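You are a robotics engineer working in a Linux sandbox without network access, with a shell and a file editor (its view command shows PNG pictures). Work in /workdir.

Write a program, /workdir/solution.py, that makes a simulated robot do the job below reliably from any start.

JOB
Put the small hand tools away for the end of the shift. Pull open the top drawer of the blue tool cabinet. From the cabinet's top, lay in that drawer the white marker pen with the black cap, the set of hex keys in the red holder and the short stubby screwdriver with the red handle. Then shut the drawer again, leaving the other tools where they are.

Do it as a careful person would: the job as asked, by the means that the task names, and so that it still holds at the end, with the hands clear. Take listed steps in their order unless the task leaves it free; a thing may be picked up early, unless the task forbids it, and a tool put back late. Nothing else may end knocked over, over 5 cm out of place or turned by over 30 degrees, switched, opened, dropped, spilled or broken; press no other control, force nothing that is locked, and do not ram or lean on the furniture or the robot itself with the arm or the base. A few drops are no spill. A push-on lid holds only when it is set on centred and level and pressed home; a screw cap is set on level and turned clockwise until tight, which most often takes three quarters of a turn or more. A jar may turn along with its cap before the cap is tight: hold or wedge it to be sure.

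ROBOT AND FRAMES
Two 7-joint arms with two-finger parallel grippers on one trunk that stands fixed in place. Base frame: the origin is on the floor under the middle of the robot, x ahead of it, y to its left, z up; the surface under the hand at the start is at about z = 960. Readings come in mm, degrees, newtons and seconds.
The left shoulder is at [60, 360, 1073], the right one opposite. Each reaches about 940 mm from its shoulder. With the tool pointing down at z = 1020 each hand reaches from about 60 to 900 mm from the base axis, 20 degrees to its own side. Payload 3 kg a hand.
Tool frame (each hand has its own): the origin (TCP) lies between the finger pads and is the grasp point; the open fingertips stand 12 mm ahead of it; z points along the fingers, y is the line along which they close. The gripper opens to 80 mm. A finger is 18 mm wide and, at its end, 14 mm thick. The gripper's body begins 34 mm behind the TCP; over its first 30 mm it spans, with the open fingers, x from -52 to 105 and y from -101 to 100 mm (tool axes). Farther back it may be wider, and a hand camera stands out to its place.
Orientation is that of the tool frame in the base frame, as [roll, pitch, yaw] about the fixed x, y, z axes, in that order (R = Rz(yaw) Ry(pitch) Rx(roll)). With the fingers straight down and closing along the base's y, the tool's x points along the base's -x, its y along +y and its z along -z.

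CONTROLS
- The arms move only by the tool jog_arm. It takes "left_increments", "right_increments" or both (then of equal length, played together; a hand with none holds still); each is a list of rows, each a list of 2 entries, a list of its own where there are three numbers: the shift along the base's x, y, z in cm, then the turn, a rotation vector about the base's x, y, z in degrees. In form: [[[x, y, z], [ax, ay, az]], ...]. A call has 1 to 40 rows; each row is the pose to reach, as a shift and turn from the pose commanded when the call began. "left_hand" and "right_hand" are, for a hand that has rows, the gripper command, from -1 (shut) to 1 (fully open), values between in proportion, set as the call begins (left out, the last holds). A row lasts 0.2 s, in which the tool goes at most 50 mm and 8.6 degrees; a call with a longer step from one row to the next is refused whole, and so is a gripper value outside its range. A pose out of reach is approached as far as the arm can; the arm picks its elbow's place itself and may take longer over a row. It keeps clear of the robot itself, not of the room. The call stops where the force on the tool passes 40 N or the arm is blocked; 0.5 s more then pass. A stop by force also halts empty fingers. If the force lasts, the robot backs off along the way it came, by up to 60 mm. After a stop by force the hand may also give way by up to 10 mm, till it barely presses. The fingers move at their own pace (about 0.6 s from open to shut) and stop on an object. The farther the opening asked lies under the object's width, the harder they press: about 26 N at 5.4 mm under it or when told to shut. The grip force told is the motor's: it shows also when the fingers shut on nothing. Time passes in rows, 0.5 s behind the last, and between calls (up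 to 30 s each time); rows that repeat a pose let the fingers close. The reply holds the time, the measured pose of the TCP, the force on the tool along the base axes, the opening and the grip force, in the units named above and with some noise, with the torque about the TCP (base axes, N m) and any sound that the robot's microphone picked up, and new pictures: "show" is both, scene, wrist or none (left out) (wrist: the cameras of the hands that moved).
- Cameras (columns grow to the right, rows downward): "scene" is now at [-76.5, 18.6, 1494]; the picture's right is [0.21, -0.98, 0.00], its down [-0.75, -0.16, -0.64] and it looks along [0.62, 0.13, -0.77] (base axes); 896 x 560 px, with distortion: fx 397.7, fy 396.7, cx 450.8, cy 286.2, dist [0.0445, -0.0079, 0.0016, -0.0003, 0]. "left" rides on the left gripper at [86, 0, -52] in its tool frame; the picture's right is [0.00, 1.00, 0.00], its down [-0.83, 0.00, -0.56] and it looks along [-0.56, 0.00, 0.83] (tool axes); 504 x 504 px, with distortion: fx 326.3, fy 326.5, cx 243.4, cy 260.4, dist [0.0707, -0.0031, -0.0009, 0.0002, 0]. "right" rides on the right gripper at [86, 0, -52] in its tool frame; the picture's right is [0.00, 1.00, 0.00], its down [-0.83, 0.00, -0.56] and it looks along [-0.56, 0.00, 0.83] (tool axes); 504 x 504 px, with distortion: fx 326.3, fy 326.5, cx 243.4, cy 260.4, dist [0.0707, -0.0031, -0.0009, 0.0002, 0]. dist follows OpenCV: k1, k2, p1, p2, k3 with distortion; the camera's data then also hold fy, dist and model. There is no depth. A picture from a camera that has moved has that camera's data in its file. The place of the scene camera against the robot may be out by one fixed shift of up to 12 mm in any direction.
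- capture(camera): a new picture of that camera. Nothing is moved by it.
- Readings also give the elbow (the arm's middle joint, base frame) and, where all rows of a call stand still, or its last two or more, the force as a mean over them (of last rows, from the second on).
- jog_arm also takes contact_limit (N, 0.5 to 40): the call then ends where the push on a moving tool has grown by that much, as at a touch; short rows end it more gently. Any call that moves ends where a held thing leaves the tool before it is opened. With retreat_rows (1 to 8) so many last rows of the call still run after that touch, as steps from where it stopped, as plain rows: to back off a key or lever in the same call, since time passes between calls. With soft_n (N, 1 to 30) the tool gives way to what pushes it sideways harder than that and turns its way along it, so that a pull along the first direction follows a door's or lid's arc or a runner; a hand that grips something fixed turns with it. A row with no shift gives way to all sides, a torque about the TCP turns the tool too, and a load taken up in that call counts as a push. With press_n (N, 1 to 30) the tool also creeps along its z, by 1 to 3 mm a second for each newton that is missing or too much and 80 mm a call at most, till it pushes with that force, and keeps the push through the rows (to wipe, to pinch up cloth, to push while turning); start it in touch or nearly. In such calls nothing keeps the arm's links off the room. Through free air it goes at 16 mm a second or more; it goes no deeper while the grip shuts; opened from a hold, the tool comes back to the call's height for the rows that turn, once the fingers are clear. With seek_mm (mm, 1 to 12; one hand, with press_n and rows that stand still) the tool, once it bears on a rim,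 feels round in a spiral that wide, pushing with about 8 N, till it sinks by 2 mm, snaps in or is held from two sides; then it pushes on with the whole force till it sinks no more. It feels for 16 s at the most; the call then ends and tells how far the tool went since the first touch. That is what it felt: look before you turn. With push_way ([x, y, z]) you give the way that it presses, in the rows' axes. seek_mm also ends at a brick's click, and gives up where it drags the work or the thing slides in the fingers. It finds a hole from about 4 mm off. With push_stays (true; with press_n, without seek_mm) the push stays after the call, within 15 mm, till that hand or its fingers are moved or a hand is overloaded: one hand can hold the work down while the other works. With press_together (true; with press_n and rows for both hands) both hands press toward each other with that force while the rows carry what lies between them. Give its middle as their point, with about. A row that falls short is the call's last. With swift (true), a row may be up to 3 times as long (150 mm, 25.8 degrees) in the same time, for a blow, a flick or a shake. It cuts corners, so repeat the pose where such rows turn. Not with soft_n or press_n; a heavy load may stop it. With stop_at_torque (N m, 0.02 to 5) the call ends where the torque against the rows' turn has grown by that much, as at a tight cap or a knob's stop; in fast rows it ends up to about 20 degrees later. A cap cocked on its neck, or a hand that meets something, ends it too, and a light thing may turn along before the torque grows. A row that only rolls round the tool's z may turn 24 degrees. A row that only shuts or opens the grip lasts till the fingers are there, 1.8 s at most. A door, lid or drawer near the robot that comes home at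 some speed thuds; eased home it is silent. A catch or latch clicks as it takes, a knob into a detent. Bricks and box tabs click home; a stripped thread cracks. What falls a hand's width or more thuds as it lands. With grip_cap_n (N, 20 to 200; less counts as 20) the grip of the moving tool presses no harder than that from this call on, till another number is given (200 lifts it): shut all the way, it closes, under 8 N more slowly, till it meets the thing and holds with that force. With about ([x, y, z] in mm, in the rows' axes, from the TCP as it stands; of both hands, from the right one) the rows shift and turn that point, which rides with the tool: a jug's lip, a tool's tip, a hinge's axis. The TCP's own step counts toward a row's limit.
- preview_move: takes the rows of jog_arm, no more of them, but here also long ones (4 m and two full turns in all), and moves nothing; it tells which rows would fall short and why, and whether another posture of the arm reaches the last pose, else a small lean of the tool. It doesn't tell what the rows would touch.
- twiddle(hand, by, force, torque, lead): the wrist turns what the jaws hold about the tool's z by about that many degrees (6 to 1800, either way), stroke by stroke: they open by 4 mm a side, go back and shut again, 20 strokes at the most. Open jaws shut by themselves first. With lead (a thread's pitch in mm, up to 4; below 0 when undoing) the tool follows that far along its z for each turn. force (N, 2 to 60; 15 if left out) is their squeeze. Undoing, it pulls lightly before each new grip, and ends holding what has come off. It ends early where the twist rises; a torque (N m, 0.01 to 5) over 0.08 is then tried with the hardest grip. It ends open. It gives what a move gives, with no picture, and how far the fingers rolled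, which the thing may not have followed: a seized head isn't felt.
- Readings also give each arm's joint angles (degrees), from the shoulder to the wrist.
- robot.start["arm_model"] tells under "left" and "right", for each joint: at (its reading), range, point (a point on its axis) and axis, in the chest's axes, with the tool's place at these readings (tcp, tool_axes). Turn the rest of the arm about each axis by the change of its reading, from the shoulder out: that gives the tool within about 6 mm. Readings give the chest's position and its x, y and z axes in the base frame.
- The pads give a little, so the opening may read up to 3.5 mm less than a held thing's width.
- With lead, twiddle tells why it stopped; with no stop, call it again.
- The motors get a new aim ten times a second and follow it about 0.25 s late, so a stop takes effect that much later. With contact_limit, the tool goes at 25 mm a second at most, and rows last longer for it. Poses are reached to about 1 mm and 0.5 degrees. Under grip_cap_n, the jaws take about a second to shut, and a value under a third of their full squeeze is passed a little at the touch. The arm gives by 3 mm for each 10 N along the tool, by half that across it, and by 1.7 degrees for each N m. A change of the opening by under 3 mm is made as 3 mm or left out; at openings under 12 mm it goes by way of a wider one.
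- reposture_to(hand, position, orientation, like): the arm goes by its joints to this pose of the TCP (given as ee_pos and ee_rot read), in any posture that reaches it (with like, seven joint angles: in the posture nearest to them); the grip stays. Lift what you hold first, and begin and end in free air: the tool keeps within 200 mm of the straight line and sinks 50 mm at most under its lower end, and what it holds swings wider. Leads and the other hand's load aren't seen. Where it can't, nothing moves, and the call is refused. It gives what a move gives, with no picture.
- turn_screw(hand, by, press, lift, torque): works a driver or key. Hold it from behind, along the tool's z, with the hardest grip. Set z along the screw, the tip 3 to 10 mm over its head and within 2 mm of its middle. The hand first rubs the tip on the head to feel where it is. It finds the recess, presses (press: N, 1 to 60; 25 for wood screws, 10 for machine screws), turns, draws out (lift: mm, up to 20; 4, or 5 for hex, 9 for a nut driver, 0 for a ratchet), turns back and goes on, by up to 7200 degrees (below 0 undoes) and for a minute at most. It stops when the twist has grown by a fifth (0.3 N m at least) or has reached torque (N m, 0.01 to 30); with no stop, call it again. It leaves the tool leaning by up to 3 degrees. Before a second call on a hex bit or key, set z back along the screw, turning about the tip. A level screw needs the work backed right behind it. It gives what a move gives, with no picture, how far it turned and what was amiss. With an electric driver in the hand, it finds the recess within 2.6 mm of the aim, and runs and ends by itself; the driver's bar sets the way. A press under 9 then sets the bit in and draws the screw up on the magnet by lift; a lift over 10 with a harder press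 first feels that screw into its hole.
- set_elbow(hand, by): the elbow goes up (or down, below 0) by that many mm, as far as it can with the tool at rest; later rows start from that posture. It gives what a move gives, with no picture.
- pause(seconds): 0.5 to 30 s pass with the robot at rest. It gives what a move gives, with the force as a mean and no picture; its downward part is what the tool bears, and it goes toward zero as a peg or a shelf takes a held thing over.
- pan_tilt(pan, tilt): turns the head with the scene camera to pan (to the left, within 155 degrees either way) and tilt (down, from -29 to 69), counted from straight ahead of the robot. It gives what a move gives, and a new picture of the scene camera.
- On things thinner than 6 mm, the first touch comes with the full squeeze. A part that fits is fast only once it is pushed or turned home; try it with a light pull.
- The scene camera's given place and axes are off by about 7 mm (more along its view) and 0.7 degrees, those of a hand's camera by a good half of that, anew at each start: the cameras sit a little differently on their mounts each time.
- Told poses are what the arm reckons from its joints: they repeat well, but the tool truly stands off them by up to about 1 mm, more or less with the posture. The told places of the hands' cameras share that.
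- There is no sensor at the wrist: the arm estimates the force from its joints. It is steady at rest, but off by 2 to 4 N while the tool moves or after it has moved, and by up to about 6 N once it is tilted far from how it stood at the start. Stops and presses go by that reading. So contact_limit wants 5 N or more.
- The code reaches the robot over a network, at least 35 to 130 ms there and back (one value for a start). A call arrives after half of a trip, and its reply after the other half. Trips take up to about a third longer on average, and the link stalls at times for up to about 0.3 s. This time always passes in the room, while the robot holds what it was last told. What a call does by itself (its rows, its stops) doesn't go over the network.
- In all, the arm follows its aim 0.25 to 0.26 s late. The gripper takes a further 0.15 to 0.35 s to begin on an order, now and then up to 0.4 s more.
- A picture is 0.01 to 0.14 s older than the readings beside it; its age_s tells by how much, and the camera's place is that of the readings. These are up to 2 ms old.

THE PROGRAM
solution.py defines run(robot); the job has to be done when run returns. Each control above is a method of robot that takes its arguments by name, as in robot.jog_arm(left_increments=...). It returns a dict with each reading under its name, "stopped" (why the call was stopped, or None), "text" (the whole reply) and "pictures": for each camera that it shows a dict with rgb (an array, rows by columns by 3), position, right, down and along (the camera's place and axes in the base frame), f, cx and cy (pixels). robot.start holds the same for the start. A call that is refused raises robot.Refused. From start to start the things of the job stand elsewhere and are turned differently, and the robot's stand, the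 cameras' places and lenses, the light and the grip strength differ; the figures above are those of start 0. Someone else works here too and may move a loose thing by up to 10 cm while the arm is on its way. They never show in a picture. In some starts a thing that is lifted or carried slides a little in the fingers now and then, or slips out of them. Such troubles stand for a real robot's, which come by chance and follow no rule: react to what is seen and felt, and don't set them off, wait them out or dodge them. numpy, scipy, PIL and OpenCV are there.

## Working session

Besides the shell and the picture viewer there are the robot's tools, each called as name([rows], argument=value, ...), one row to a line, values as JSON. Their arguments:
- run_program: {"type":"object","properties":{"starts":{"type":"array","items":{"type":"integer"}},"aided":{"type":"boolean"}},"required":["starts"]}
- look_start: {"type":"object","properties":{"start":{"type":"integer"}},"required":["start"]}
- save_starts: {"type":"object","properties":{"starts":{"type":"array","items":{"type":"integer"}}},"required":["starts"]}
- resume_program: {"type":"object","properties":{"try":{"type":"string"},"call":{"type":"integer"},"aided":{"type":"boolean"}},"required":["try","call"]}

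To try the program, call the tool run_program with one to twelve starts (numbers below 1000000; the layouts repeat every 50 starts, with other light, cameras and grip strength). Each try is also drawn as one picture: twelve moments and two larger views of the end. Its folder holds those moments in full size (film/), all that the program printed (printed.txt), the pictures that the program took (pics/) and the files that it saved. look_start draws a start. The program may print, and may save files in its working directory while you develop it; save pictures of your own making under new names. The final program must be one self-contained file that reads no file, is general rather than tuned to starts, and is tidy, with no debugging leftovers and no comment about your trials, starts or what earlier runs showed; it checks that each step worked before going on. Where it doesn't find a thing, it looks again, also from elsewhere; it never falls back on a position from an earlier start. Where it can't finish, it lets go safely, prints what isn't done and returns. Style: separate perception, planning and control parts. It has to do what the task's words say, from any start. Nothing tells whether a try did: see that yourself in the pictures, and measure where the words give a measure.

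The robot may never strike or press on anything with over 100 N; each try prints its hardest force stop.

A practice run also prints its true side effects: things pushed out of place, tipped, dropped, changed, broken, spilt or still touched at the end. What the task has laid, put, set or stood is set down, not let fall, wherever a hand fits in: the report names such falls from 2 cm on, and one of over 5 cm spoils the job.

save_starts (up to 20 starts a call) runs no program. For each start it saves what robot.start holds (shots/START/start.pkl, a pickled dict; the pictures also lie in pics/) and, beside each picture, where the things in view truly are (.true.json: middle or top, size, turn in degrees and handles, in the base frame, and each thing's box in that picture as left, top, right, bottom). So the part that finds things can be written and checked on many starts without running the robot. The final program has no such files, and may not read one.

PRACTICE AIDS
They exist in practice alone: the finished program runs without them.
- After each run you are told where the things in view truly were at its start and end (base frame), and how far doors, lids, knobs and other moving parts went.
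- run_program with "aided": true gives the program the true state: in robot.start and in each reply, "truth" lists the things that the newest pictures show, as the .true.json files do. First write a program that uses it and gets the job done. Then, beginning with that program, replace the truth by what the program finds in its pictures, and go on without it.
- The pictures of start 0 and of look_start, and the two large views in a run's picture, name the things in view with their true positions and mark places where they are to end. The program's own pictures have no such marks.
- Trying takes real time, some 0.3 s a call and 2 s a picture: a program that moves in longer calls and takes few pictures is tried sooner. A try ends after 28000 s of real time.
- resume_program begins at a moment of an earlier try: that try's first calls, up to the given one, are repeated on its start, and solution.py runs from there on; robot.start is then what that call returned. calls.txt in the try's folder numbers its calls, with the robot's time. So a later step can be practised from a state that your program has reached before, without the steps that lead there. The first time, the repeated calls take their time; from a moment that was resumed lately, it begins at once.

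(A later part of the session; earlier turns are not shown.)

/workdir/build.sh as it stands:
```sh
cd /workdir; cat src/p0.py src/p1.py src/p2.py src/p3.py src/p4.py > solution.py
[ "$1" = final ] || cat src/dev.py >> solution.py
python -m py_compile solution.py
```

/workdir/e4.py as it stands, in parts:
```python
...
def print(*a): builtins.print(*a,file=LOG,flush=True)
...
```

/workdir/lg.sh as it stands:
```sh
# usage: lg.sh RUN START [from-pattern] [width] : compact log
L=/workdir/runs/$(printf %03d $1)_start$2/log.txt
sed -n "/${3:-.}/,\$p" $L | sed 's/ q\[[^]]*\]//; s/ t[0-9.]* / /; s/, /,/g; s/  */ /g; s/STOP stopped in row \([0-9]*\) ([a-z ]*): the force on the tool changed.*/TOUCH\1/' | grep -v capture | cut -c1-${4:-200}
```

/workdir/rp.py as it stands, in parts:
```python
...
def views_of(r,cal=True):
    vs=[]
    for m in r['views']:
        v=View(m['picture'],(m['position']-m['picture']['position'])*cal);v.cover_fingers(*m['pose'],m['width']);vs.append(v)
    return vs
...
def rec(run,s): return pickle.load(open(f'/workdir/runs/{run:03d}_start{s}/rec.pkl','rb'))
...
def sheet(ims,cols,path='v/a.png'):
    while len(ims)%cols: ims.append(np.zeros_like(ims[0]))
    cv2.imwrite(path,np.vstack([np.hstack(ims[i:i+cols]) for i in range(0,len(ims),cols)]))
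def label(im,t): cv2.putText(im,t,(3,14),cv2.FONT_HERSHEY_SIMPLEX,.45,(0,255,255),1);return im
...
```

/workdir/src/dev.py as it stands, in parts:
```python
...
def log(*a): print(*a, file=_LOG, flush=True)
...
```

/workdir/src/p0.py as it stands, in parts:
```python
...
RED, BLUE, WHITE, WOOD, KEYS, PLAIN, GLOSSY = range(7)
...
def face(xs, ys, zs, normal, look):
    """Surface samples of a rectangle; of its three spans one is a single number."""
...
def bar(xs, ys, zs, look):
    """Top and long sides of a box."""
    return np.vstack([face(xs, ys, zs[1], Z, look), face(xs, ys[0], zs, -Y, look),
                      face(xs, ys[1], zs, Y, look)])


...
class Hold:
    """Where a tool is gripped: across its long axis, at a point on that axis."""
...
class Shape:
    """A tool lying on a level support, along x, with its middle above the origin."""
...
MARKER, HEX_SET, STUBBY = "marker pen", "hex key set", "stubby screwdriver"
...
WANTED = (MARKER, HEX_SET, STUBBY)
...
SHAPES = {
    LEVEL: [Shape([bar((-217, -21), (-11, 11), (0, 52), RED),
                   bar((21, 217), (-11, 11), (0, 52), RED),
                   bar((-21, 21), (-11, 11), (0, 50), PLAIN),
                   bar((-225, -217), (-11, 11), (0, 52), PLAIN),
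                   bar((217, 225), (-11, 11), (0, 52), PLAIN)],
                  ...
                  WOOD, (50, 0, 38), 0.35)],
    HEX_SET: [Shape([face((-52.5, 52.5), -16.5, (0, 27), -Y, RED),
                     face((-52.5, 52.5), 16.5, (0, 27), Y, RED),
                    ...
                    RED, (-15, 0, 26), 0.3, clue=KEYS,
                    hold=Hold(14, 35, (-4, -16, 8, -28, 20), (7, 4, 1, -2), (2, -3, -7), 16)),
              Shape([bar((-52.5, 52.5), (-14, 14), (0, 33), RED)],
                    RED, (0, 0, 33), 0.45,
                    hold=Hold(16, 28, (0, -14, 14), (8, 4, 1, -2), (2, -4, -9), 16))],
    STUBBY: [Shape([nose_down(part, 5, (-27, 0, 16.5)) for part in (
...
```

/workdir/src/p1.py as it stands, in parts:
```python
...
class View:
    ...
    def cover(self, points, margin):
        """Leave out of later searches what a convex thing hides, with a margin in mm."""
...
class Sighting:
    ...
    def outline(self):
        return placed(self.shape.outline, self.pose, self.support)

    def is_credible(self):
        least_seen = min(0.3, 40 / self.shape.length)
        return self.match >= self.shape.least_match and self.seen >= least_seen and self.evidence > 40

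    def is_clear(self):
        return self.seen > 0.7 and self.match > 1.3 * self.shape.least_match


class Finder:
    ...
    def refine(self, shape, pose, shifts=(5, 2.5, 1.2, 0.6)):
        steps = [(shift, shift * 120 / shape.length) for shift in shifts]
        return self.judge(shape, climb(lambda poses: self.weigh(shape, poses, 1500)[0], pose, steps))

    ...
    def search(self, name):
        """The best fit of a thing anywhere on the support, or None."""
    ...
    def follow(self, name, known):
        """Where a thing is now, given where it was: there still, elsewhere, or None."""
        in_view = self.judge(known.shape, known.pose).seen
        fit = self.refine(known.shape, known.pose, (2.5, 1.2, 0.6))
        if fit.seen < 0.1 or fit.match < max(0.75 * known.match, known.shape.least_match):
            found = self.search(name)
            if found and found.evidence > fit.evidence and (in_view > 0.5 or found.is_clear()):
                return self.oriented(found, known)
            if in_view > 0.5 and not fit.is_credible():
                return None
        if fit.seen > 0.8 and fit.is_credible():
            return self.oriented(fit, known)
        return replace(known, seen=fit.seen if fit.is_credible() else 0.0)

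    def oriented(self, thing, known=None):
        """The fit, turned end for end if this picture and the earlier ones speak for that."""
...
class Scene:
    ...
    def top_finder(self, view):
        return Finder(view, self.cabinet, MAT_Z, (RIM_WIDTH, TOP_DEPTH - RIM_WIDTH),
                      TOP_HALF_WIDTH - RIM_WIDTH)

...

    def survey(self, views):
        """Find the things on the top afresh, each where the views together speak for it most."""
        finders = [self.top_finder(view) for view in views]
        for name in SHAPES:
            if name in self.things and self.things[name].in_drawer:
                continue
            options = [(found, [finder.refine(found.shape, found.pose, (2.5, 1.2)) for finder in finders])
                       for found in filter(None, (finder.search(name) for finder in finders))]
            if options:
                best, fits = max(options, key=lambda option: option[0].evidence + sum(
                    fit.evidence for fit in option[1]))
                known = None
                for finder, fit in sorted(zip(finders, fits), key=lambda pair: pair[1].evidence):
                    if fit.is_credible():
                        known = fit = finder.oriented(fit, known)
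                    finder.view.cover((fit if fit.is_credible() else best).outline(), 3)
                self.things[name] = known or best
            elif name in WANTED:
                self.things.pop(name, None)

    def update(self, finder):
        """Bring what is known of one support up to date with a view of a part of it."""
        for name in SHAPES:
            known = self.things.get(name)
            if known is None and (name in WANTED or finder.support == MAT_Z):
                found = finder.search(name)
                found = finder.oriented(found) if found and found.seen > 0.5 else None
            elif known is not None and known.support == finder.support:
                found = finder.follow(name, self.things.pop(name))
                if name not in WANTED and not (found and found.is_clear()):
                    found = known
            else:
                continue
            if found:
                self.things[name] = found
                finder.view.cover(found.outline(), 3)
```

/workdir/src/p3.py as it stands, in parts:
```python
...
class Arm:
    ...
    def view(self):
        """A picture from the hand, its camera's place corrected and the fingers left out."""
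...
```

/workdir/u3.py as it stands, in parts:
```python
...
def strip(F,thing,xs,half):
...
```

View /workdir/v/a.png

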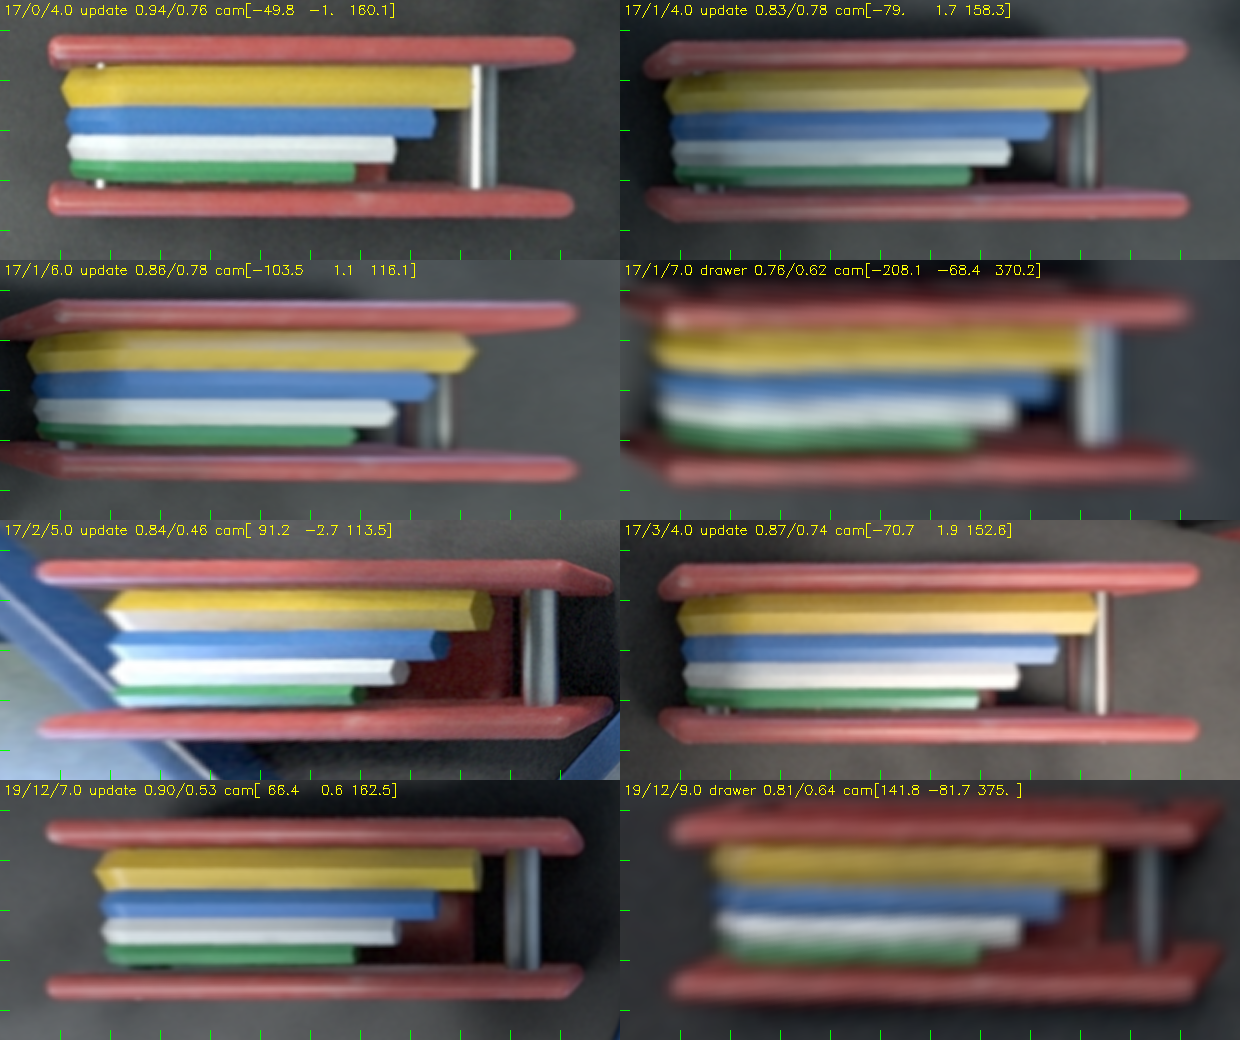

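```bash
cd /workdir; cat > ed.py <<'EOF'
class F:
    def __init__(s,n): s.path=f'/workdir/src/{n}.py'; s.p=open(s.path).read()
    def sub(s,a,b):
        assert s.p.count(a)==1,(s.p.count(a),a)
        s.p=s.p.replace(a,b); return s
    def between(s,a,b,new):
        i=s.p.index(a);j=s.p.index(b,i);s.p=s.p[:i]+new+s.p[j:]; return s
    def save(s): open(s.path,'w').write(s.p)
EOF
python - <<'EOF'
from ed import F
f=F('p0')
f.between("    HEX_SET: [Shape","                    hold=Hold(14",'''    HEX_SET: [Shape([face((-52.5, 52.5), -17.5, (0, 27), -Y, RED),
                     face((-52.5, 52.5), 17.5, (0, 27), Y, RED),
                     face((-52.5, 52.5), (-17.5, -13), 27, Z, RED),
                     face((-52.5, 52.5), (13, 17.5), 27, Z, RED),
                     face((-27, 27), (-11, 11), 26, Z, KEYS)],
                    RED, (0, 0, 26), 0.3, clue=KEYS,
''').sub("(-4, -16, 8, -28, 20)","(0, -12, 12, -24, 24)").sub("bar((-52.5, 52.5), (-14, 14), (0, 33), RED)],\n                    RED, (0, 0, 33)","bar((-52.5, 52.5), (-14, 14), (0, 35), RED)],\n                    RED, (0, 0, 35)").sub("Hold(16, 28,","Hold(17.5, 28,").save()
f=F('p1')
f.between("    def survey(self, views):","    def update(self, finder):",'''    def survey(self, views):
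        """Find the things on the top afresh, each where the views together speak for it most."""
        finders = [self.top_finder(view) for view in views]
        for name in SHAPES:
            known = self.things.get(name)
            if known is not None and known.in_drawer:
                continue
            options = [[finder.refine(found.shape, found.pose, (2.5, 1.2)) for finder in finders]
                       for found in filter(None, (finder.search(name) for finder in finders))]
            fits = max(options, default=[], key=lambda fits: sum(fit.evidence for fit in fits)
                       + max(fit.evidence for fit in fits))
            found, own = None, {}
            for finder, fit in sorted(zip(finders, fits), key=lambda pair: pair[1].evidence):
                if fit.is_credible():
                    found = own[finder] = finder.oriented(fit, found)
            if self.note(name, found):
                for finder in finders:
                    finder.view.cover(own.get(finder, self.things[name]).outline(), 3)

    def note(self, name, found):
        """Record a sighting or its lack. Of the tools that stay, only a clear one counts."""
        if name in WANTED or name not in self.things or found and found.is_clear():
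            self.things.pop(name, None)
            if found:
                self.things[name] = found
        return name in self.things

''')
f.between("            elif known is not None and known.support == finder.support:","\x00" if False else "                finder.view.cover(found.outline(), 3)",'''            elif known is not None and known.support == finder.support:
                found = finder.follow(name, known)
            else:
                continue
            if self.note(name, found):
''').sub("finder.view.cover(found.outline(), 3)","finder.view.cover(self.things[name].outline(), 3)")
f.sub('''        if fit.seen < 0.1 or fit.match < max(0.75 * known.match, known.shape.least_match):
''','''        enough = max(0.75 * known.match, known.shape.least_match) if name in WANTED else 0.0
        if fit.seen < 0.1 and name in WANTED or fit.match < enough:
''')
f.save()
EOF
sh build.sh; python u6.py "[19]" | grep -v ' 852 mark'
```

```text
019_start12 12 update 852 stub e[  9.  -9. -25.] m0.52 s1.0 u0.5
019_start12 14 update 852 stub e[  9. -13. -31.] m0.51 s1.0 u1.0 | mark e[-1.  4.  2.] m0.72 s1.0 u0.4
019_start17 0 survey 960 stub e[-1. -0. -9.] m0.76 s1.0 u2.2
019_start2 5 update 960 hex  e[ 5.  6. -0.] m0.74 s1.0 u0.0
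019_start20 8 survey 960 stub e[ -0.  -3. -10.] m0.86 s1.0 u2.2
019_start20 12 survey 960 stub e[ -1.  -3. -10.] m0.85 s1.0 u2.2
019_start20 14 survey 960 stub e[-1. -3. -9.] m0.82 s1.0 u2.2
019_start20 18 survey 960 stub e[-1. -2. -9.] m0.84 s1.0 u2.2
019_start7 0 survey 960 hex  e[ 9.  1. -2.] m0.81 s0.9 u0.0
```

run_program(starts=[7,12,17,20,4,5,6,8], aided=true)

```text
start 7: the program ran to its end; ended at 297 s after 126 calls; force stops 0; side effects: none; picture: runs/020_start7/film.png
truly, at the start (base frame, mm): top tool cabinet drawer middle [621.0, 50.0, 872.0], slid to 0.0 (shut 0.0, open 375.0); marker pen middle [758.0, -268.0, 969.0], turned -177.0 degrees; hex key set middle [870.0, -220.0, 974.0], turned 179.0 degrees; stubby screwdriver middle [757.0, -220.0, 976.0], turned -5.0 degrees; wire brush middle [538.0, 126.0, 980.0], turned -82.0 degrees; hex key middle [559.0, 348.0, 962.0], turned 7.0 degrees; spirit level middle [738.0, 118.0, 986.0], turned -83.0 degrees; flat screwdriver middle [847.0, 162.0, 975.0], turned -95.0 degrees
truly, at the end (base frame, mm): top tool cabinet drawer middle [621.0, 50.0, 872.0], slid to -0.0 (shut 0.0, open 375.0); marker pen middle [626.0, 154.0, 860.0], turned -180.0 degrees; hex key set middle [609.0, 50.0, 866.0], turned 0.0 degrees; stubby screwdriver middle [603.0, -70.0, 869.0], turned -179.0 degrees; hex key middle [559.0, 348.0, 962.0], turned 7.0 degrees
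truly, parts that move: top tool cabinet drawer slides from 0 (shut) to 375 (open) mm: 0 at the start, 0 to 248.1 on the way, -0 at the end; second tool cabinet drawer slides from 0 (shut) to 375 (open) mm: 0 at the start, 0 to 0 on the way, 0 at the end; third tool cabinet drawer slides from 0 (shut) to 375 (open) mm: 0 at the start, 0 to 0 on the way, 0 at the end; fourth tool cabinet drawer slides from 0 (shut) to 375 (open) mm: 0 at the start, 0 to 0 on the way, 0 at the end
The three tools are in the shut drawer.

start 12: the program ran to its end; ended at 246 s after 103 calls; force stops 0; side effects: none; picture: runs/020_start12/film.png
truly, at the start (base frame, mm): top tool cabinet drawer middle [521.0, 100.0, 872.0], slid to 0.0 (shut 0.0, open 375.0); marker pen middle [421.0, -93.0, 969.0], turned 92.0 degrees; hex key set middle [774.0, -144.0, 974.0], turned -21.0 degrees; stubby screwdriver middle [688.0, 65.0, 976.0], turned -105.0 degrees; flat screwdriver middle [679.0, 243.0, 975.0], turned -95.0 degrees; spirit level middle [570.0, 199.0, 986.0], turned -83.0 degrees; hex key middle [459.0, 398.0, 962.0], turned 7.0 degrees; wire brush middle [438.0, 176.0, 980.0], turned -83.0 degrees
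truly, at the end (base frame, mm): top tool cabinet drawer middle [521.0, 100.0, 872.0], slid to -0.0 (shut 0.0, open 375.0); marker pen middle [501.0, 98.0, 861.0], turned 0.0 degrees; hex key set middle [497.0, 15.0, 866.0], turned -180.0 degrees; stubby screwdriver middle [464.0, -55.0, 869.0], turned -179.0 degrees; hex key middle [459.0, 398.0, 962.0], turned 7.0 degrees
truly, parts that move: top tool cabinet drawer slides from 0 (shut) to 375 (open) mm: 0 at the start, 0 to 200.3 on the way, -0 at the end; second tool cabinet drawer slides from 0 (shut) to 375 (open) mm: 0 at the start, 0 to 0 on the way, 0 at the end; third tool cabinet drawer slides from 0 (shut) to 375 (open) mm: 0 at the start, 0 to 0 on the way, 0 at the end; fourth tool cabinet drawer slides from 0 (shut) to 375 (open) mm: 0 at the start, 0 to 0 on the way, 0 at the end
The three tools are in the shut drawer.

start 17: the program ran to its end; ended at 289 s after 118 calls; force stops 0; side effects: none; picture: runs/020_start17/film.png
truly, at the start (base frame, mm): top tool cabinet drawer middle [571.0, 0.0, 872.0], slid to 0.0 (shut 0.0, open 375.0); marker pen middle [541.0, -314.0, 969.0], turned 174.0 degrees; hex key set middle [793.0, -233.0, 974.0], turned -127.0 degrees; stubby screwdriver middle [844.0, -7.0, 976.0], turned -95.0 degrees; wire brush middle [488.0, 76.0, 980.0], turned -83.0 degrees; spirit level middle [649.0, 99.0, 986.0], turned -83.0 degrees; hex key middle [509.0, 298.0, 962.0], turned 7.0 degrees; flat screwdriver middle [759.0, 143.0, 975.0], turned -95.0 degrees
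truly, at the end (base frame, mm): top tool cabinet drawer middle [571.0, 0.0, 872.0], slid to -0.0 (shut 0.0, open 375.0); marker pen middle [565.0, 5.0, 861.0], turned -180.0 degrees; hex key set middle [582.0, 105.0, 866.0], turned -180.0 degrees; stubby screwdriver middle [626.0, -57.0, 868.0], turned 0.0 degrees; hex key middle [509.0, 298.0, 962.0], turned 7.0 degrees
truly, parts that move: top tool cabinet drawer slides from 0 (shut) to 375 (open) mm: 0 at the start, 0 to 248.5 on the way, -0 at the end; second tool cabinet drawer slides from 0 (shut) to 375 (open) mm: 0 at the start, 0 to 0 on the way, 0 at the end; third tool cabinet drawer slides from 0 (shut) to 375 (open) mm: 0 at the start, 0 to 0 on the way, 0 at the end; fourth tool cabinet drawer slides from 0 (shut) to 375 (open) mm: 0 at the start, 0 to 0 on the way, 0 at the end
The three tools are in the shut drawer.

start 20: the program ran to its end; ended at 548 s after 238 calls; force stops 0; side effects: none; picture: runs/020_start20/film.png
truly, at the start (base frame, mm): top tool cabinet drawer middle [621.0, 0.0, 872.0], slid to 0.0 (shut 0.0, open 375.0); marker pen middle [629.0, -297.0, 969.0], turned -18.0 degrees; hex key set middle [764.0, -183.0, 974.0], turned 166.0 degrees; stubby screwdriver middle [887.0, 72.0, 976.0], turned 125.0 degrees; wire brush middle [538.0, 76.0, 980.0], turned -83.0 degrees; spirit level middle [676.0, 99.0, 986.0], turned -83.0 degrees; hex key middle [559.0, 298.0, 962.0], turned 7.0 degrees; flat screwdriver middle [785.0, 143.0, 975.0], turned -95.0 degrees
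truly, at the end (base frame, mm): top tool cabinet drawer middle [621.0, 0.0, 872.0], slid to -0.0 (shut 0.0, open 375.0); marker pen middle [664.0, 3.0, 860.0], turned -178.0 degrees; hex key set middle [663.0, 88.0, 866.0], turned 0.0 degrees; stubby screwdriver middle [595.0, -88.0, 861.0], turned -171.0 degrees; hex key middle [559.0, 298.0, 962.0], turned 7.0 degrees
truly, parts that move: top tool cabinet drawer slides from 0 (shut) to 375 (open) mm: 0 at the start, 0 to 249.2 on the way, -0 at the end; second tool cabinet drawer slides from 0 (shut) to 375 (open) mm: 0 at the start, 0 to 0 on the way, 0 at the end; third tool cabinet drawer slides from 0 (shut) to 375 (open) mm: 0 at the start, 0 to 0 on the way, 0 at the end; fourth tool cabinet drawer slides from 0 (shut) to 375 (open) mm: 0 at the start, 0 to 0 on the way, 0 at the end
The three tools are in the shut drawer.

start 4: the program ran to its end; ended at 266 s after 118 calls; force stops 0; side effects: none; picture: runs/020_start4/film.png
truly, at the start (base frame, mm): top tool cabinet drawer middle [571.0, 0.0, 872.0], slid to 0.0 (shut 0.0, open 375.0); marker pen middle [526.0, -135.0, 969.0], turned -121.0 degrees; hex key set middle [637.0, -194.0, 974.0], turned 136.0 degrees; stubby screwdriver middle [818.0, -229.0, 976.0], turned -52.0 degrees; spirit level middle [653.0, 99.0, 986.0], turned -83.0 degrees; wire brush middle [488.0, 76.0, 980.0], turned -82.0 degrees; flat screwdriver middle [762.0, 143.0, 975.0], turned -95.0 degrees; hex key middle [509.0, 298.0, 962.0], turned 7.0 degrees; second tool cabinet drawer middle [571.0, 0.0, 779.0], slid to 0.0 (shut 0.0, open 375.0)
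truly, at the end (base frame, mm): top tool cabinet drawer middle [571.0, 0.0, 872.0], slid to -0.0 (shut 0.0, open 375.0); marker pen middle [571.0, 1.0, 861.0], turned 180.0 degrees; hex key set middle [549.0, 104.0, 866.0], turned -180.0 degrees; stubby screwdriver middle [577.0, -107.0, 861.0], turned 177.0 degrees; hex key middle [509.0, 298.0, 962.0], turned 7.0 degrees
truly, parts that move: top tool cabinet drawer slides from 0 (shut) to 375 (open) mm: 0 at the start, 0 to 249.4 on the way, -0 at the end; second tool cabinet drawer slides from 0 (shut) to 375 (open) mm: 0 at the start, 0 to 0 on the way, 0 at the end; third tool cabinet drawer slides from 0 (shut) to 375 (open) mm: 0 at the start, 0 to 0 on the way, 0 at the end; fourth tool cabinet drawer slides from 0 (shut) to 375 (open) mm: 0 at the start, 0 to 0 on the way, 0 at the end
The three tools are in the shut drawer.

start 5: the program ran to its end; ended at 216 s after 92 calls; force stops 0; side effects: none; picture: runs/020_start5/film.png
truly, at the start (base frame, mm): top tool cabinet drawer middle [521.0, 50.0, 872.0], slid to 0.0 (shut 0.0, open 375.0); marker pen middle [512.0, -192.0, 969.0], turned 66.0 degrees; hex key set middle [732.0, -178.0, 974.0], turned 77.0 degrees; stubby screwdriver middle [652.0, -211.0, 976.0], turned -98.0 degrees; flat screwdriver middle [689.0, 193.0, 975.0], turned -95.0 degrees; spirit level middle [579.0, 149.0, 986.0], turned -83.0 degrees; hex key middle [459.0, 348.0, 962.0], turned 7.0 degrees; wire brush middle [438.0, 126.0, 980.0], turned -82.0 degrees
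truly, at the end (base frame, mm): top tool cabinet drawer middle [521.0, 50.0, 872.0], slid to -0.0 (shut 0.0, open 375.0); marker pen middle [498.0, 48.0, 861.0], turned 1.0 degrees; hex key set middle [493.0, 131.0, 866.0], turned 0.0 degrees; stubby screwdriver middle [471.0, -22.0, 869.0], turned -179.0 degrees; hex key middle [459.0, 348.0, 962.0], turned 7.0 degrees
truly, parts that move: top tool cabinet drawer slides from 0 (shut) to 375 (open) mm: 0 at the start, 0 to 197.8 on the way, -0 at the end; second tool cabinet drawer slides from 0 (shut) to 375 (open) mm: 0 at the start, 0 to 0 on the way, 0 at the end; third tool cabinet drawer slides from 0 (shut) to 375 (open) mm: 0 at the start, 0 to 0 on the way, 0 at the end; fourth tool cabinet drawer slides from 0 (shut) to 375 (open) mm: 0 at the start, 0 to 0 on the way, 0 at the end
The three tools are in the shut drawer.

start 6: the program ran to its end; ended at 224 s after 95 calls; force stops 0; side effects: none; picture: runs/020_start6/film.png
truly, at the start (base frame, mm): top tool cabinet drawer middle [571.0, 50.0, 872.0], slid to 0.0 (shut 0.0, open 375.0); marker pen middle [561.0, -143.0, 969.0], turned 44.0 degrees; hex key set middle [806.0, -220.0, 974.0], turned 132.0 degrees; stubby screwdriver middle [830.0, -81.0, 976.0], turned -155.0 degrees; spirit level middle [645.0, 149.0, 986.0], turned -83.0 degrees; wire brush middle [488.0, 126.0, 980.0], turned -83.0 degrees; hex key middle [509.0, 348.0, 962.0], turned 7.0 degrees; flat screwdriver middle [754.0, 193.0, 975.0], turned -95.0 degrees
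truly, at the end (base frame, mm): top tool cabinet drawer middle [571.0, 50.0, 872.0], slid to -0.0 (shut 0.0, open 375.0); marker pen middle [577.0, 50.0, 861.0], turned 0.0 degrees; hex key set middle [599.0, -49.0, 866.0], turned 0.0 degrees; stubby screwdriver middle [585.0, 155.0, 869.0], turned 179.0 degrees; hex key middle [509.0, 348.0, 962.0], turned 7.0 degrees
truly, parts that move: top tool cabinet drawer slides from 0 (shut) to 375 (open) mm: 0 at the start, 0 to 248.7 on the way, -0 at the end; second tool cabinet drawer slides from 0 (shut) to 375 (open) mm: 0 at the start, 0 to 0 on the way, 0 at the end; third tool cabinet drawer slides from 0 (shut) to 375 (open) mm: 0 at the start, 0 to 0 on the way, 0 at the end; fourth tool cabinet drawer slides from 0 (shut) to 375 (open) mm: 0 at the start, 0 to 0 on the way, 0 at the end
The three tools are in the shut drawer.

start 8: the program ran to its end; ended at 412 s after 182 calls; force stops 0; side effects: none; picture: runs/020_start8/film.png
truly, at the start (base frame, mm): top tool cabinet drawer middle [521.0, 50.0, 872.0], slid to 0.0 (shut 0.0, open 375.0); marker pen middle [484.0, -132.0, 969.0], turned 45.0 degrees; hex key set middle [605.0, -155.0, 974.0], turned 111.0 degrees; stubby screwdriver middle [738.0, 9.0, 976.0], turned -81.0 degrees; wire brush middle [438.0, 126.0, 980.0], turned -83.0 degrees; spirit level middle [605.0, 149.0, 986.0], turned -83.0 degrees; hex key middle [459.0, 348.0, 962.0], turned 7.0 degrees; flat screwdriver middle [714.0, 193.0, 975.0], turned -95.0 degrees
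truly, at the end (base frame, mm): top tool cabinet drawer middle [521.0, 50.0, 872.0], slid to -0.0 (shut 0.0, open 375.0); marker pen middle [498.0, 50.0, 860.0], turned 0.0 degrees; hex key set middle [546.0, 141.0, 866.0], turned 170.0 degrees; stubby screwdriver middle [511.0, -37.0, 869.0], turned -1.0 degrees; hex key middle [459.0, 348.0, 962.0], turned 7.0 degrees
truly, parts that move: top tool cabinet drawer slides from 0 (shut) to 375 (open) mm: 0 at the start, 0 to 199.2 on the way, -0 at the end; second tool cabinet drawer slides from 0 (shut) to 375 (open) mm: 0 at the start, 0 to 0 on the way, 0 at the end; third tool cabinet drawer slides from 0 (shut) to 375 (open) mm: 0 at the start, 0 to 0 on the way, 0 at the end; fourth tool cabinet drawer slides from 0 (shut) to 375 (open) mm: 0 at the start, 0 to 0 on the way, 0 at the end
The three tools are in the shut drawer.
```

```bash
cd /workdir; cat > sm.py <<'EOF'
import sys,glob,re
# brief: plans, odd sightings, lowers, stops
for d in sorted(glob.glob(f'/workdir/runs/{int(sys.argv[1]):03d}_start'+(sys.argv[2] if len(sys.argv)>2 else '*'))):
    o=[];last=None
    for l in open(d+'/log.txt'):
        l=l.rstrip()
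        if l.startswith('PUT_AWAY'): o.append('\n  '+l.split()[1][:4].upper())
        elif l.startswith('PLAN'):
            t=l.split(); last='NONE' if t[1]=='NONE' else t[1][0]+' '+' '.join(x for x in t[2:7] if x not in('r0','k0','k-0','r-0','gap14'))+('' if 'pushNone' in l else ' '+l[l.index('push'):])
            if last=='NONE': o.append('noplan')
        elif l.startswith('BOT'):
            t=l.split(); o.append(f"[{last}] {l.split()[0]} {'' if t[2]=='True' else 'GONE '}{t[3]} {l[l.rindex(' e')+1:].replace(' ','')}")
        elif l.startswith('LOWER'): o.append('low'+l.split()[1])
        elif l.startswith('STRAIGHTEN'): o.append('str')
        elif l.startswith('SEE') and not l.startswith('SEEK'):
            if 'survey' in l and not l.startswith('SEE0'): o.append('RESURVEY')
            for m in re.finditer(r'(\w+) +e\[(-?\d+), (-?\d+), (-?\d+)\] m([-\d.]+)([^|]*)',l):
                n,x,y,a,mm,rest=m.groups();a=abs(int(a))
                if n not in('mark','stub'): a=min(a,180-a)
                if (max(abs(int(x)),abs(int(y)))>(6 if n in('mark','stub','hex') else 11) or a>12) and ' s0.' not in rest: o.append(f"{l.split()[0]}:{n}({x},{y},{a})m{mm}")
            if l.startswith('SEE0') and ':-' in l: o.append('MISSING '+' '.join(re.findall(r'(\w+) ?:-',l)))
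        elif 'left the tool' in l: o.append('SLIP'+re.search(r'\[[^\]]*\]',l).group(0).replace(' ',''))
        elif 'out of reach' in l: o.append('SHORT'+l.split()[0])
        elif 'STOP' in l and 'changed by as much' not in l: o.append('STOP'+l.split()[0])
        elif 'TOUCH' in l: pass
        elif l.startswith(('REFUSED','Traceback')): o.append(l[:150])
    pr=open(d+'/printed.txt').read().strip()
    print(d.split('/')[-1],' '.join(o),'' if pr.startswith('The three') else '\n  >> '+pr)
EOF
python sm.py 20
```

```text
020_start12 
  MARK [r c1.7 p14 push[35, 3, 0]] BOT3 GONE m-0.29 e[-69,66] [r c1.1 p14] BOT6 m0.68 e[0,1] low-0.1 
  HEX [r c1.7 p14] BOT9 m0.66 e[-1,0] low0.4 
  STUB [l c2.1 p21] BOT12 m0.65 e[0,1] low-0.2 
020_start17 
  MARK [r c1.6 p14 push[4, 35, 0]] BOT3 m0.78 e[-3,-2] [r c1.0 p14] BOT6 m0.79 e[-5,4] low-0.2 SEE7:mark(-10,2,1)m0.95 
  HEX [r c2.1 p0] BOT9 m0.34 e[-2,6] low0.1 SEE10:hex(-9,4,0)m0.79 SEE10:mark(-9,2,1)m0.93 
  STUB SEE11:stub(-7,-8,6)m0.80 [r c6.1 p-28 r-18 push[-34, 7, 0]] BOT12 m0.45 e[-7,-8] SEE13:stub(-6,-9,9)m0.72 [l c4.5 p-21] BOT15 m0.87 e[1,0] low2.1 
020_start20 
  MARK [r c2.2 p14 gap7] BOT3 m0.64 e[1,3] low0.3 
  HEX SEE5:hex(13,-2,1)m0.91 SEE6:hex(12,-2,0)m0.88 [r c4.1 p-7 push[-5, -19, 0]] BOT7 m0.62 e[12,-2] [r c2.8 p21 r4 gap10] BOT10 m0.77 e[2,-1] SLIP[688.3,-181.0,1052.4] [r c3.6 p-7 r-4 gap10] BOT13 m0.53 e[5,-1] SLIP[395.4,87.9,995.6] low20.9 str [l c1.3 p7] BOT16 m0.53 e[-1,0] SLIP[408.7,114.9,1039.8] SLIP[407.2,109.3,940.5] SLIP[408.0,109.5,964.7] low0.3 
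  STUB [l c8.0 p42 k24] BOT25 m0.74 e[0,1] SLIP[332.4,-82.1,1052.2] [l c6.0 p28 k-36 gap19] BOT28 m0.56 e[1,0] SLIP[316.2,-13.9,974.0] [r c5.7 p21 r18 k-12 gap10 push[16, -12, 0]] BOT31 m0.55 e[0,-2] [r c3.3 p35 k-12] BOT34 m0.52 e[-1,-1] low1.4 
020_start4 
  MARK [r c1.1 p14] BOT3 m0.70 e[1,-2] low2.4 
  HEX [r c1.6 p21] BOT6 m0.73 e[1,0] SLIP[638.3,-194.9,1053.0] [r c1.3 p14] BOT9 m0.62 e[0,1] low0.3 
  STUB [r c1.7 p14] BOT12 m0.71 e[1,-1] SLIP[801.7,-208.5,1051.7] [r c2.9 p14 r6] BOT15 m0.76 e[2,-1] low0.6 
020_start5 
  MARK [r c1.1 p14] BOT3 m0.66 e[-1,0] low0.2 
  HEX [r c1.5 p14] BOT6 m0.78 e[-1,-3] low0.5 
  STUB [r c1.4 p14] BOT9 m0.94 e[0,-1] str low0.4 
020_start6 
  MARK [r c1.2 p14] BOT3 m0.64 e[-1,-1] low0.0 
  HEX [r c1.7 p14] BOT6 m0.79 e[2,-1] low-0.1 SEE7:hex(-7,-2,2)m0.84 
  STUB [r c3.2 p-28] BOT9 m0.47 e[1,0] low-0.0 str SEE10:hex(-8,-2,2)m0.84 
020_start7 noplan 
  HEX [r c2.2 p21] BOT3 m0.71 e[3,0] low-0.1 
  STUB [r c3.6 p14 gap4] BOT6 m0.74 e[-1,0] str low0.1 
  MARK [r c2.2 p7 push[-2, 35, 0]] BOT9 m0.66 e[-1,0] [r c1.6 p7 gap10] BOT12 m0.61 e[-1,0] SLIP[378.7,150.4,947.7] low80.2 [r c1.3 p14] BOT15 m0.42 e[0,0] low-0.3 
020_start8 
  MARK [r c1.0 p14] BOT3 m0.72 e[-1,0] SLIP[297.7,48.9,1049.1] [r c1.1 p14] BOT6 m0.52 e[1,1] SLIP[283.5,50.0,932.7] [r c1.4 p21] BOT9 m0.48 e[-1,-1] low0.0 
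  HEX [r c1.3 p14] BOT12 m0.67 e[0,0] SLIP[299.3,133.3,946.5] low75.3 [r c1.2 p14] BOT15 m0.34 e[2,-1] SLIP[359.0,136.3,1051.8] [r c3.5 p35] BOT18 m0.93 e[2,2] low58.4 low58.4 low57.7 low57.0 low2.4 
  STUB [l c3.1 p-7 r-6 gap10] BOT20 m0.94 e[0,0] low3.7 
```

```bash
cd /workdir; sh lg.sh 20 20 BOT16 150 | head -20; sh lg.sh 20 8 BOT15 150 | grep -v 'n4 ' | head -36; grep LOCATE runs/020*/log.txt | cut -c1-170
```

```text
BOT16 hex True m0.53 s0.94 d[-4,2,1] e[-1,0]
 #102 l n4 [409.1,114.9,871.4] [-180,-7,158] F[-1,-1,0] w36.2 
 #103 l n4 [409.1,114.9,871.4] [-180,-7,158] F[-1,-1,0] w36.2 
 #104 l n7 [408.4,115.2,879.0] [-180,-7,158] F[-1,0,-4] w36.2 
 #105 l n11 [408.7,114.9,1039.8] [180,-7,158] F[-1,1,-4] w23.4 STOP stopped in row 9 (left hand): the held thing left the tool; the commanded pose is 
 #106 l n4 [408.8,115.0,1039.8] [180,-7,158] F[0,1,-3] w62.9 
 #107 l n5 [408.8,115.1,1044.9] [180,-7,158] F[-1,0,-2] w62.9 
 #108 l n4 [408.7,115.1,1045.3] [180,-7,158] F[-1,0,-2] w79.9 
SEE17 update drawer 245 hex e[-1,-1,180] m0.90 | mark e[0,-1,-2] m0.81 0.0s cab [488.2,3.0,-0.2]
PLAN right c1.6 p7 r0 k0 gap14 at[408.8,109.1,870.8] pushNone
 #110 l n16 [419.4,560.3,1242.7] [-180,0,-180] F[-1,-1,-2] w79.9 
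 #111 r n21 [408.4,109.8,1044.9] [-180,-7,164] F[0,1,0] w79.9 
SEE18 update drawer 245 hex e[-3,0,180] m0.84 | mark e[-2,-1,0] m0.90 0.0s cab [488.2,3.0,-0.2]
PLAN right c1.6 p7 r0 k0 gap14 at[407.0,109.6,870.8] pushNone
 #113 r n5 [407.6,109.3,1045.1] [180,-7,164] F[1,1,0] w79.9 
 #114 r n4 [407.6,109.3,1045.1] [180,-7,164] F[1,1,0] w62.9 
 #115 r n22 [406.9,109.7,940.0] [180,-7,164] F[0,0,1] w62.9 cl8 
 #116 r n16 [406.9,109.1,870.4] [180,-7,164] F[-1,-1,1] w62.9 cl8 
 #117 r n4 [407.0,109.1,870.7] [180,-7,164] F[-1,0,2] w35.9 
 #118 r n4 [407.0,109.2,870.7] [180,-7,164] F[-1,-1,1] w35.9 
BOT15 hex True m0.34 s0.91 d[-5,2,1] e[2,-1]
 #97 r n7 [303.3,139.0,878.9] [-180,-14,169] F[0,0,-4] w36.0 
 #98 r n11 [303.0,139.2,1051.6] [-180,-14,169] F[1,1,-5] w36.0 
LAY_DOWN
 #99 r n9 [359.0,136.3,1051.8] [180,-14,174] F[1,0,-2] w0.0 STOP stopped in row 4 (right hand): the held thing left the tool; the commanded pose is no
 #100 r n8 [237.7,47.9,1169.6] [-180,0,-180] F[2,-1,-1] w80.0 
SEE16 update drawer 197 hex e[2,-1,-1] m0.80 | mark e[1,-1,1] m0.78 0.1s cab [390.0,48.5,0.2]
SEEK hex key set
PLAN right c3.5 p35 r0 k0 gap14 at[322.6,142.4,872.0] pushNone
 #102 r n22 [301.0,118.6,1078.1] [-162,-19,-56] F[0,0,1] w80.0 
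 #103 r n9 [322.9,142.6,1047.2] [180,-35,-10] F[-1,-2,-2] w80.0 
SEE17 update drawer 197 hex e[2,2,-1] m0.85 | mark e[1,-1,1] m0.78 s0.5 0.0s cab [390.0,48.5,0.2]
PLAN right c3.5 p35 r0 k0 gap14 at[322.6,145.6,872.0] pushNone
 #105 r n5 [322.4,146.0,1047.2] [180,-35,-10] F[0,-3,-3] w80.0 
 #107 r n22 [322.6,146.0,945.3] [180,-35,-10] F[0,2,0] w63.0 cl8 
 #108 r n17 [322.4,145.4,871.9] [180,-35,-10] F[1,0,2] w63.0 cl8 
BOT18 hex True m0.93 s0.94 d[9,-3,1] e[2,2]
 #112 r n7 [322.7,145.7,879.8] [-180,-35,-10] F[2,-1,-3] w35.8 
 #113 r n11 [322.7,145.2,1051.6] [-180,-35,-10] F[0,-1,-5] w35.8 
LAY_DOWN
 #114 r n22 [402.9,29.8,1091.8] [-178,-1,-129] F[0,3,-2] w35.8 
 #115 r n11 [437.4,-19.7,1078.6] [-180,-14,-180] F[0,0,-1] w35.8 
 #116 r n9 [298.7,-19.8,1077.8] [-180,-14,-180] F[1,-1,-1] w35.8 
 #117 r n16 [299.3,-19.7,930.7] [-180,-14,-180] F[0,1,0] w35.8 
 #118 r n13 [299.3,-19.5,929.6] [-180,-14,-180] F[1,1,-1] w35.8 cl8 TOUCH3
 #119 r n22 [299.4,-19.5,929.4] [-180,-14,-180] F[1,0,0] w35.8 cl6 TOUCH4
 #120 r n22 [299.7,-19.6,929.2] [180,-14,-180] F[0,0,2] w35.8 cl12 TOUCH5
LOWER 58.4
 #121 r n10 [299.3,-19.9,1077.4] [-180,-14,-180] F[2,3,-2] w35.8 
 #122 r n9 [298.2,116.5,1077.4] [-180,-13,-180] F[1,0,-1] w35.8 
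 #123 r n16 [298.4,116.2,930.6] [-180,-13,-180] F[0,0,0] w35.8 
 #124 r n13 [298.3,116.0,929.6] [-180,-14,-180] F[0,1,0] w35.8 cl8 TOUCH4
 #125 r n22 [298.4,116.0,929.4] [-180,-14,-180] F[1,1,-1] w35.8 cl6 TOUCH4
 #126 r n22 [298.1,116.0,929.2] [-180,-14,-180] F[1,2,-2] w35.8 cl12 TOUCH5
LOWER 58.4
 #127 r n10 [297.3,115.9,1078.0] [-180,-13,-180] F[0,1,-3] w35.8 
runs/020_start12/log.txt:LOCATE_CABINET [391.2, 100.0, -0.0] true [391.0, 100.0] cams [[[2.4, -1.8, -3.8]], [[-0.0, -3.2, -4.8]]]
runs/020_start17/log.txt:LOCATE_CABINET [440.2, -3.0, 0.3] true [441.0, 0.0] cams [[[-0.4, -0.3, -2.1]], [[-1.9, 1.9, 4.1]]]
runs/020_start20/log.txt:LOCATE_CABINET [488.7, 1.0, -0.2] true [491.0, 0.0] cams [[[0.6, 4.4, -4.4]], [[-1.5, 0.6, -0.2]]]
runs/020_start4/log.txt:LOCATE_CABINET [440.3, -0.3, -0.1] true [441.0, 0.0] cams [[[1.9, -2.8, 1.3]], [[-4.5, 1.8, -0.6]]]
runs/020_start5/log.txt:LOCATE_CABINET [389.2, 43.8, 0.5] true [391.0, 50.0] cams [[[-4.0, 2.5, 3.0]], [[-3.6, 0.7, 4.8]]]
runs/020_start6/log.txt:LOCATE_CABINET [439.7, 51.0, -0.4] true [441.0, 50.0] cams [[[-3.0, -1.5, 4.9]], [[0.5, 1.6, 3.6]]]
runs/020_start7/log.txt:LOCATE_CABINET [489.5, 50.0, 0.1] true [491.0, 50.0] cams [[[-0.6, 4.7, 10.7]], [[-4.9, 0.9, 2.9]]]
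runs/020_start8/log.txt:LOCATE_CABINET [391.0, 49.5, 0.2] true [391.0, 50.0] cams [[[2.1, -1.8, 4.8]], [[3.3, 1.5, -4.4]]]
```

```bash
cd /workdir; cat > sh1.py <<'EOF'
exec(open('rp.py').read())
ims=[]
for a in sys.argv[1:]:
    run,s,i=map(int,a.split('/'));r=rec(run,s)[i];v=views_of(r)[-1]
    im=(255*(v.rgb[...,::-1]/255)**(1/1.4)).astype(np.uint8).copy()
    ims.append(label(cv2.resize(im,(420,420)),f"{a} {r['kind']}"))
sheet(ims,3)
EOF
python sh1.py 20/4/16 20/20/35 20/8/17 20/8/18 20/17/11 20/17/12
```

```text
(no output)
```

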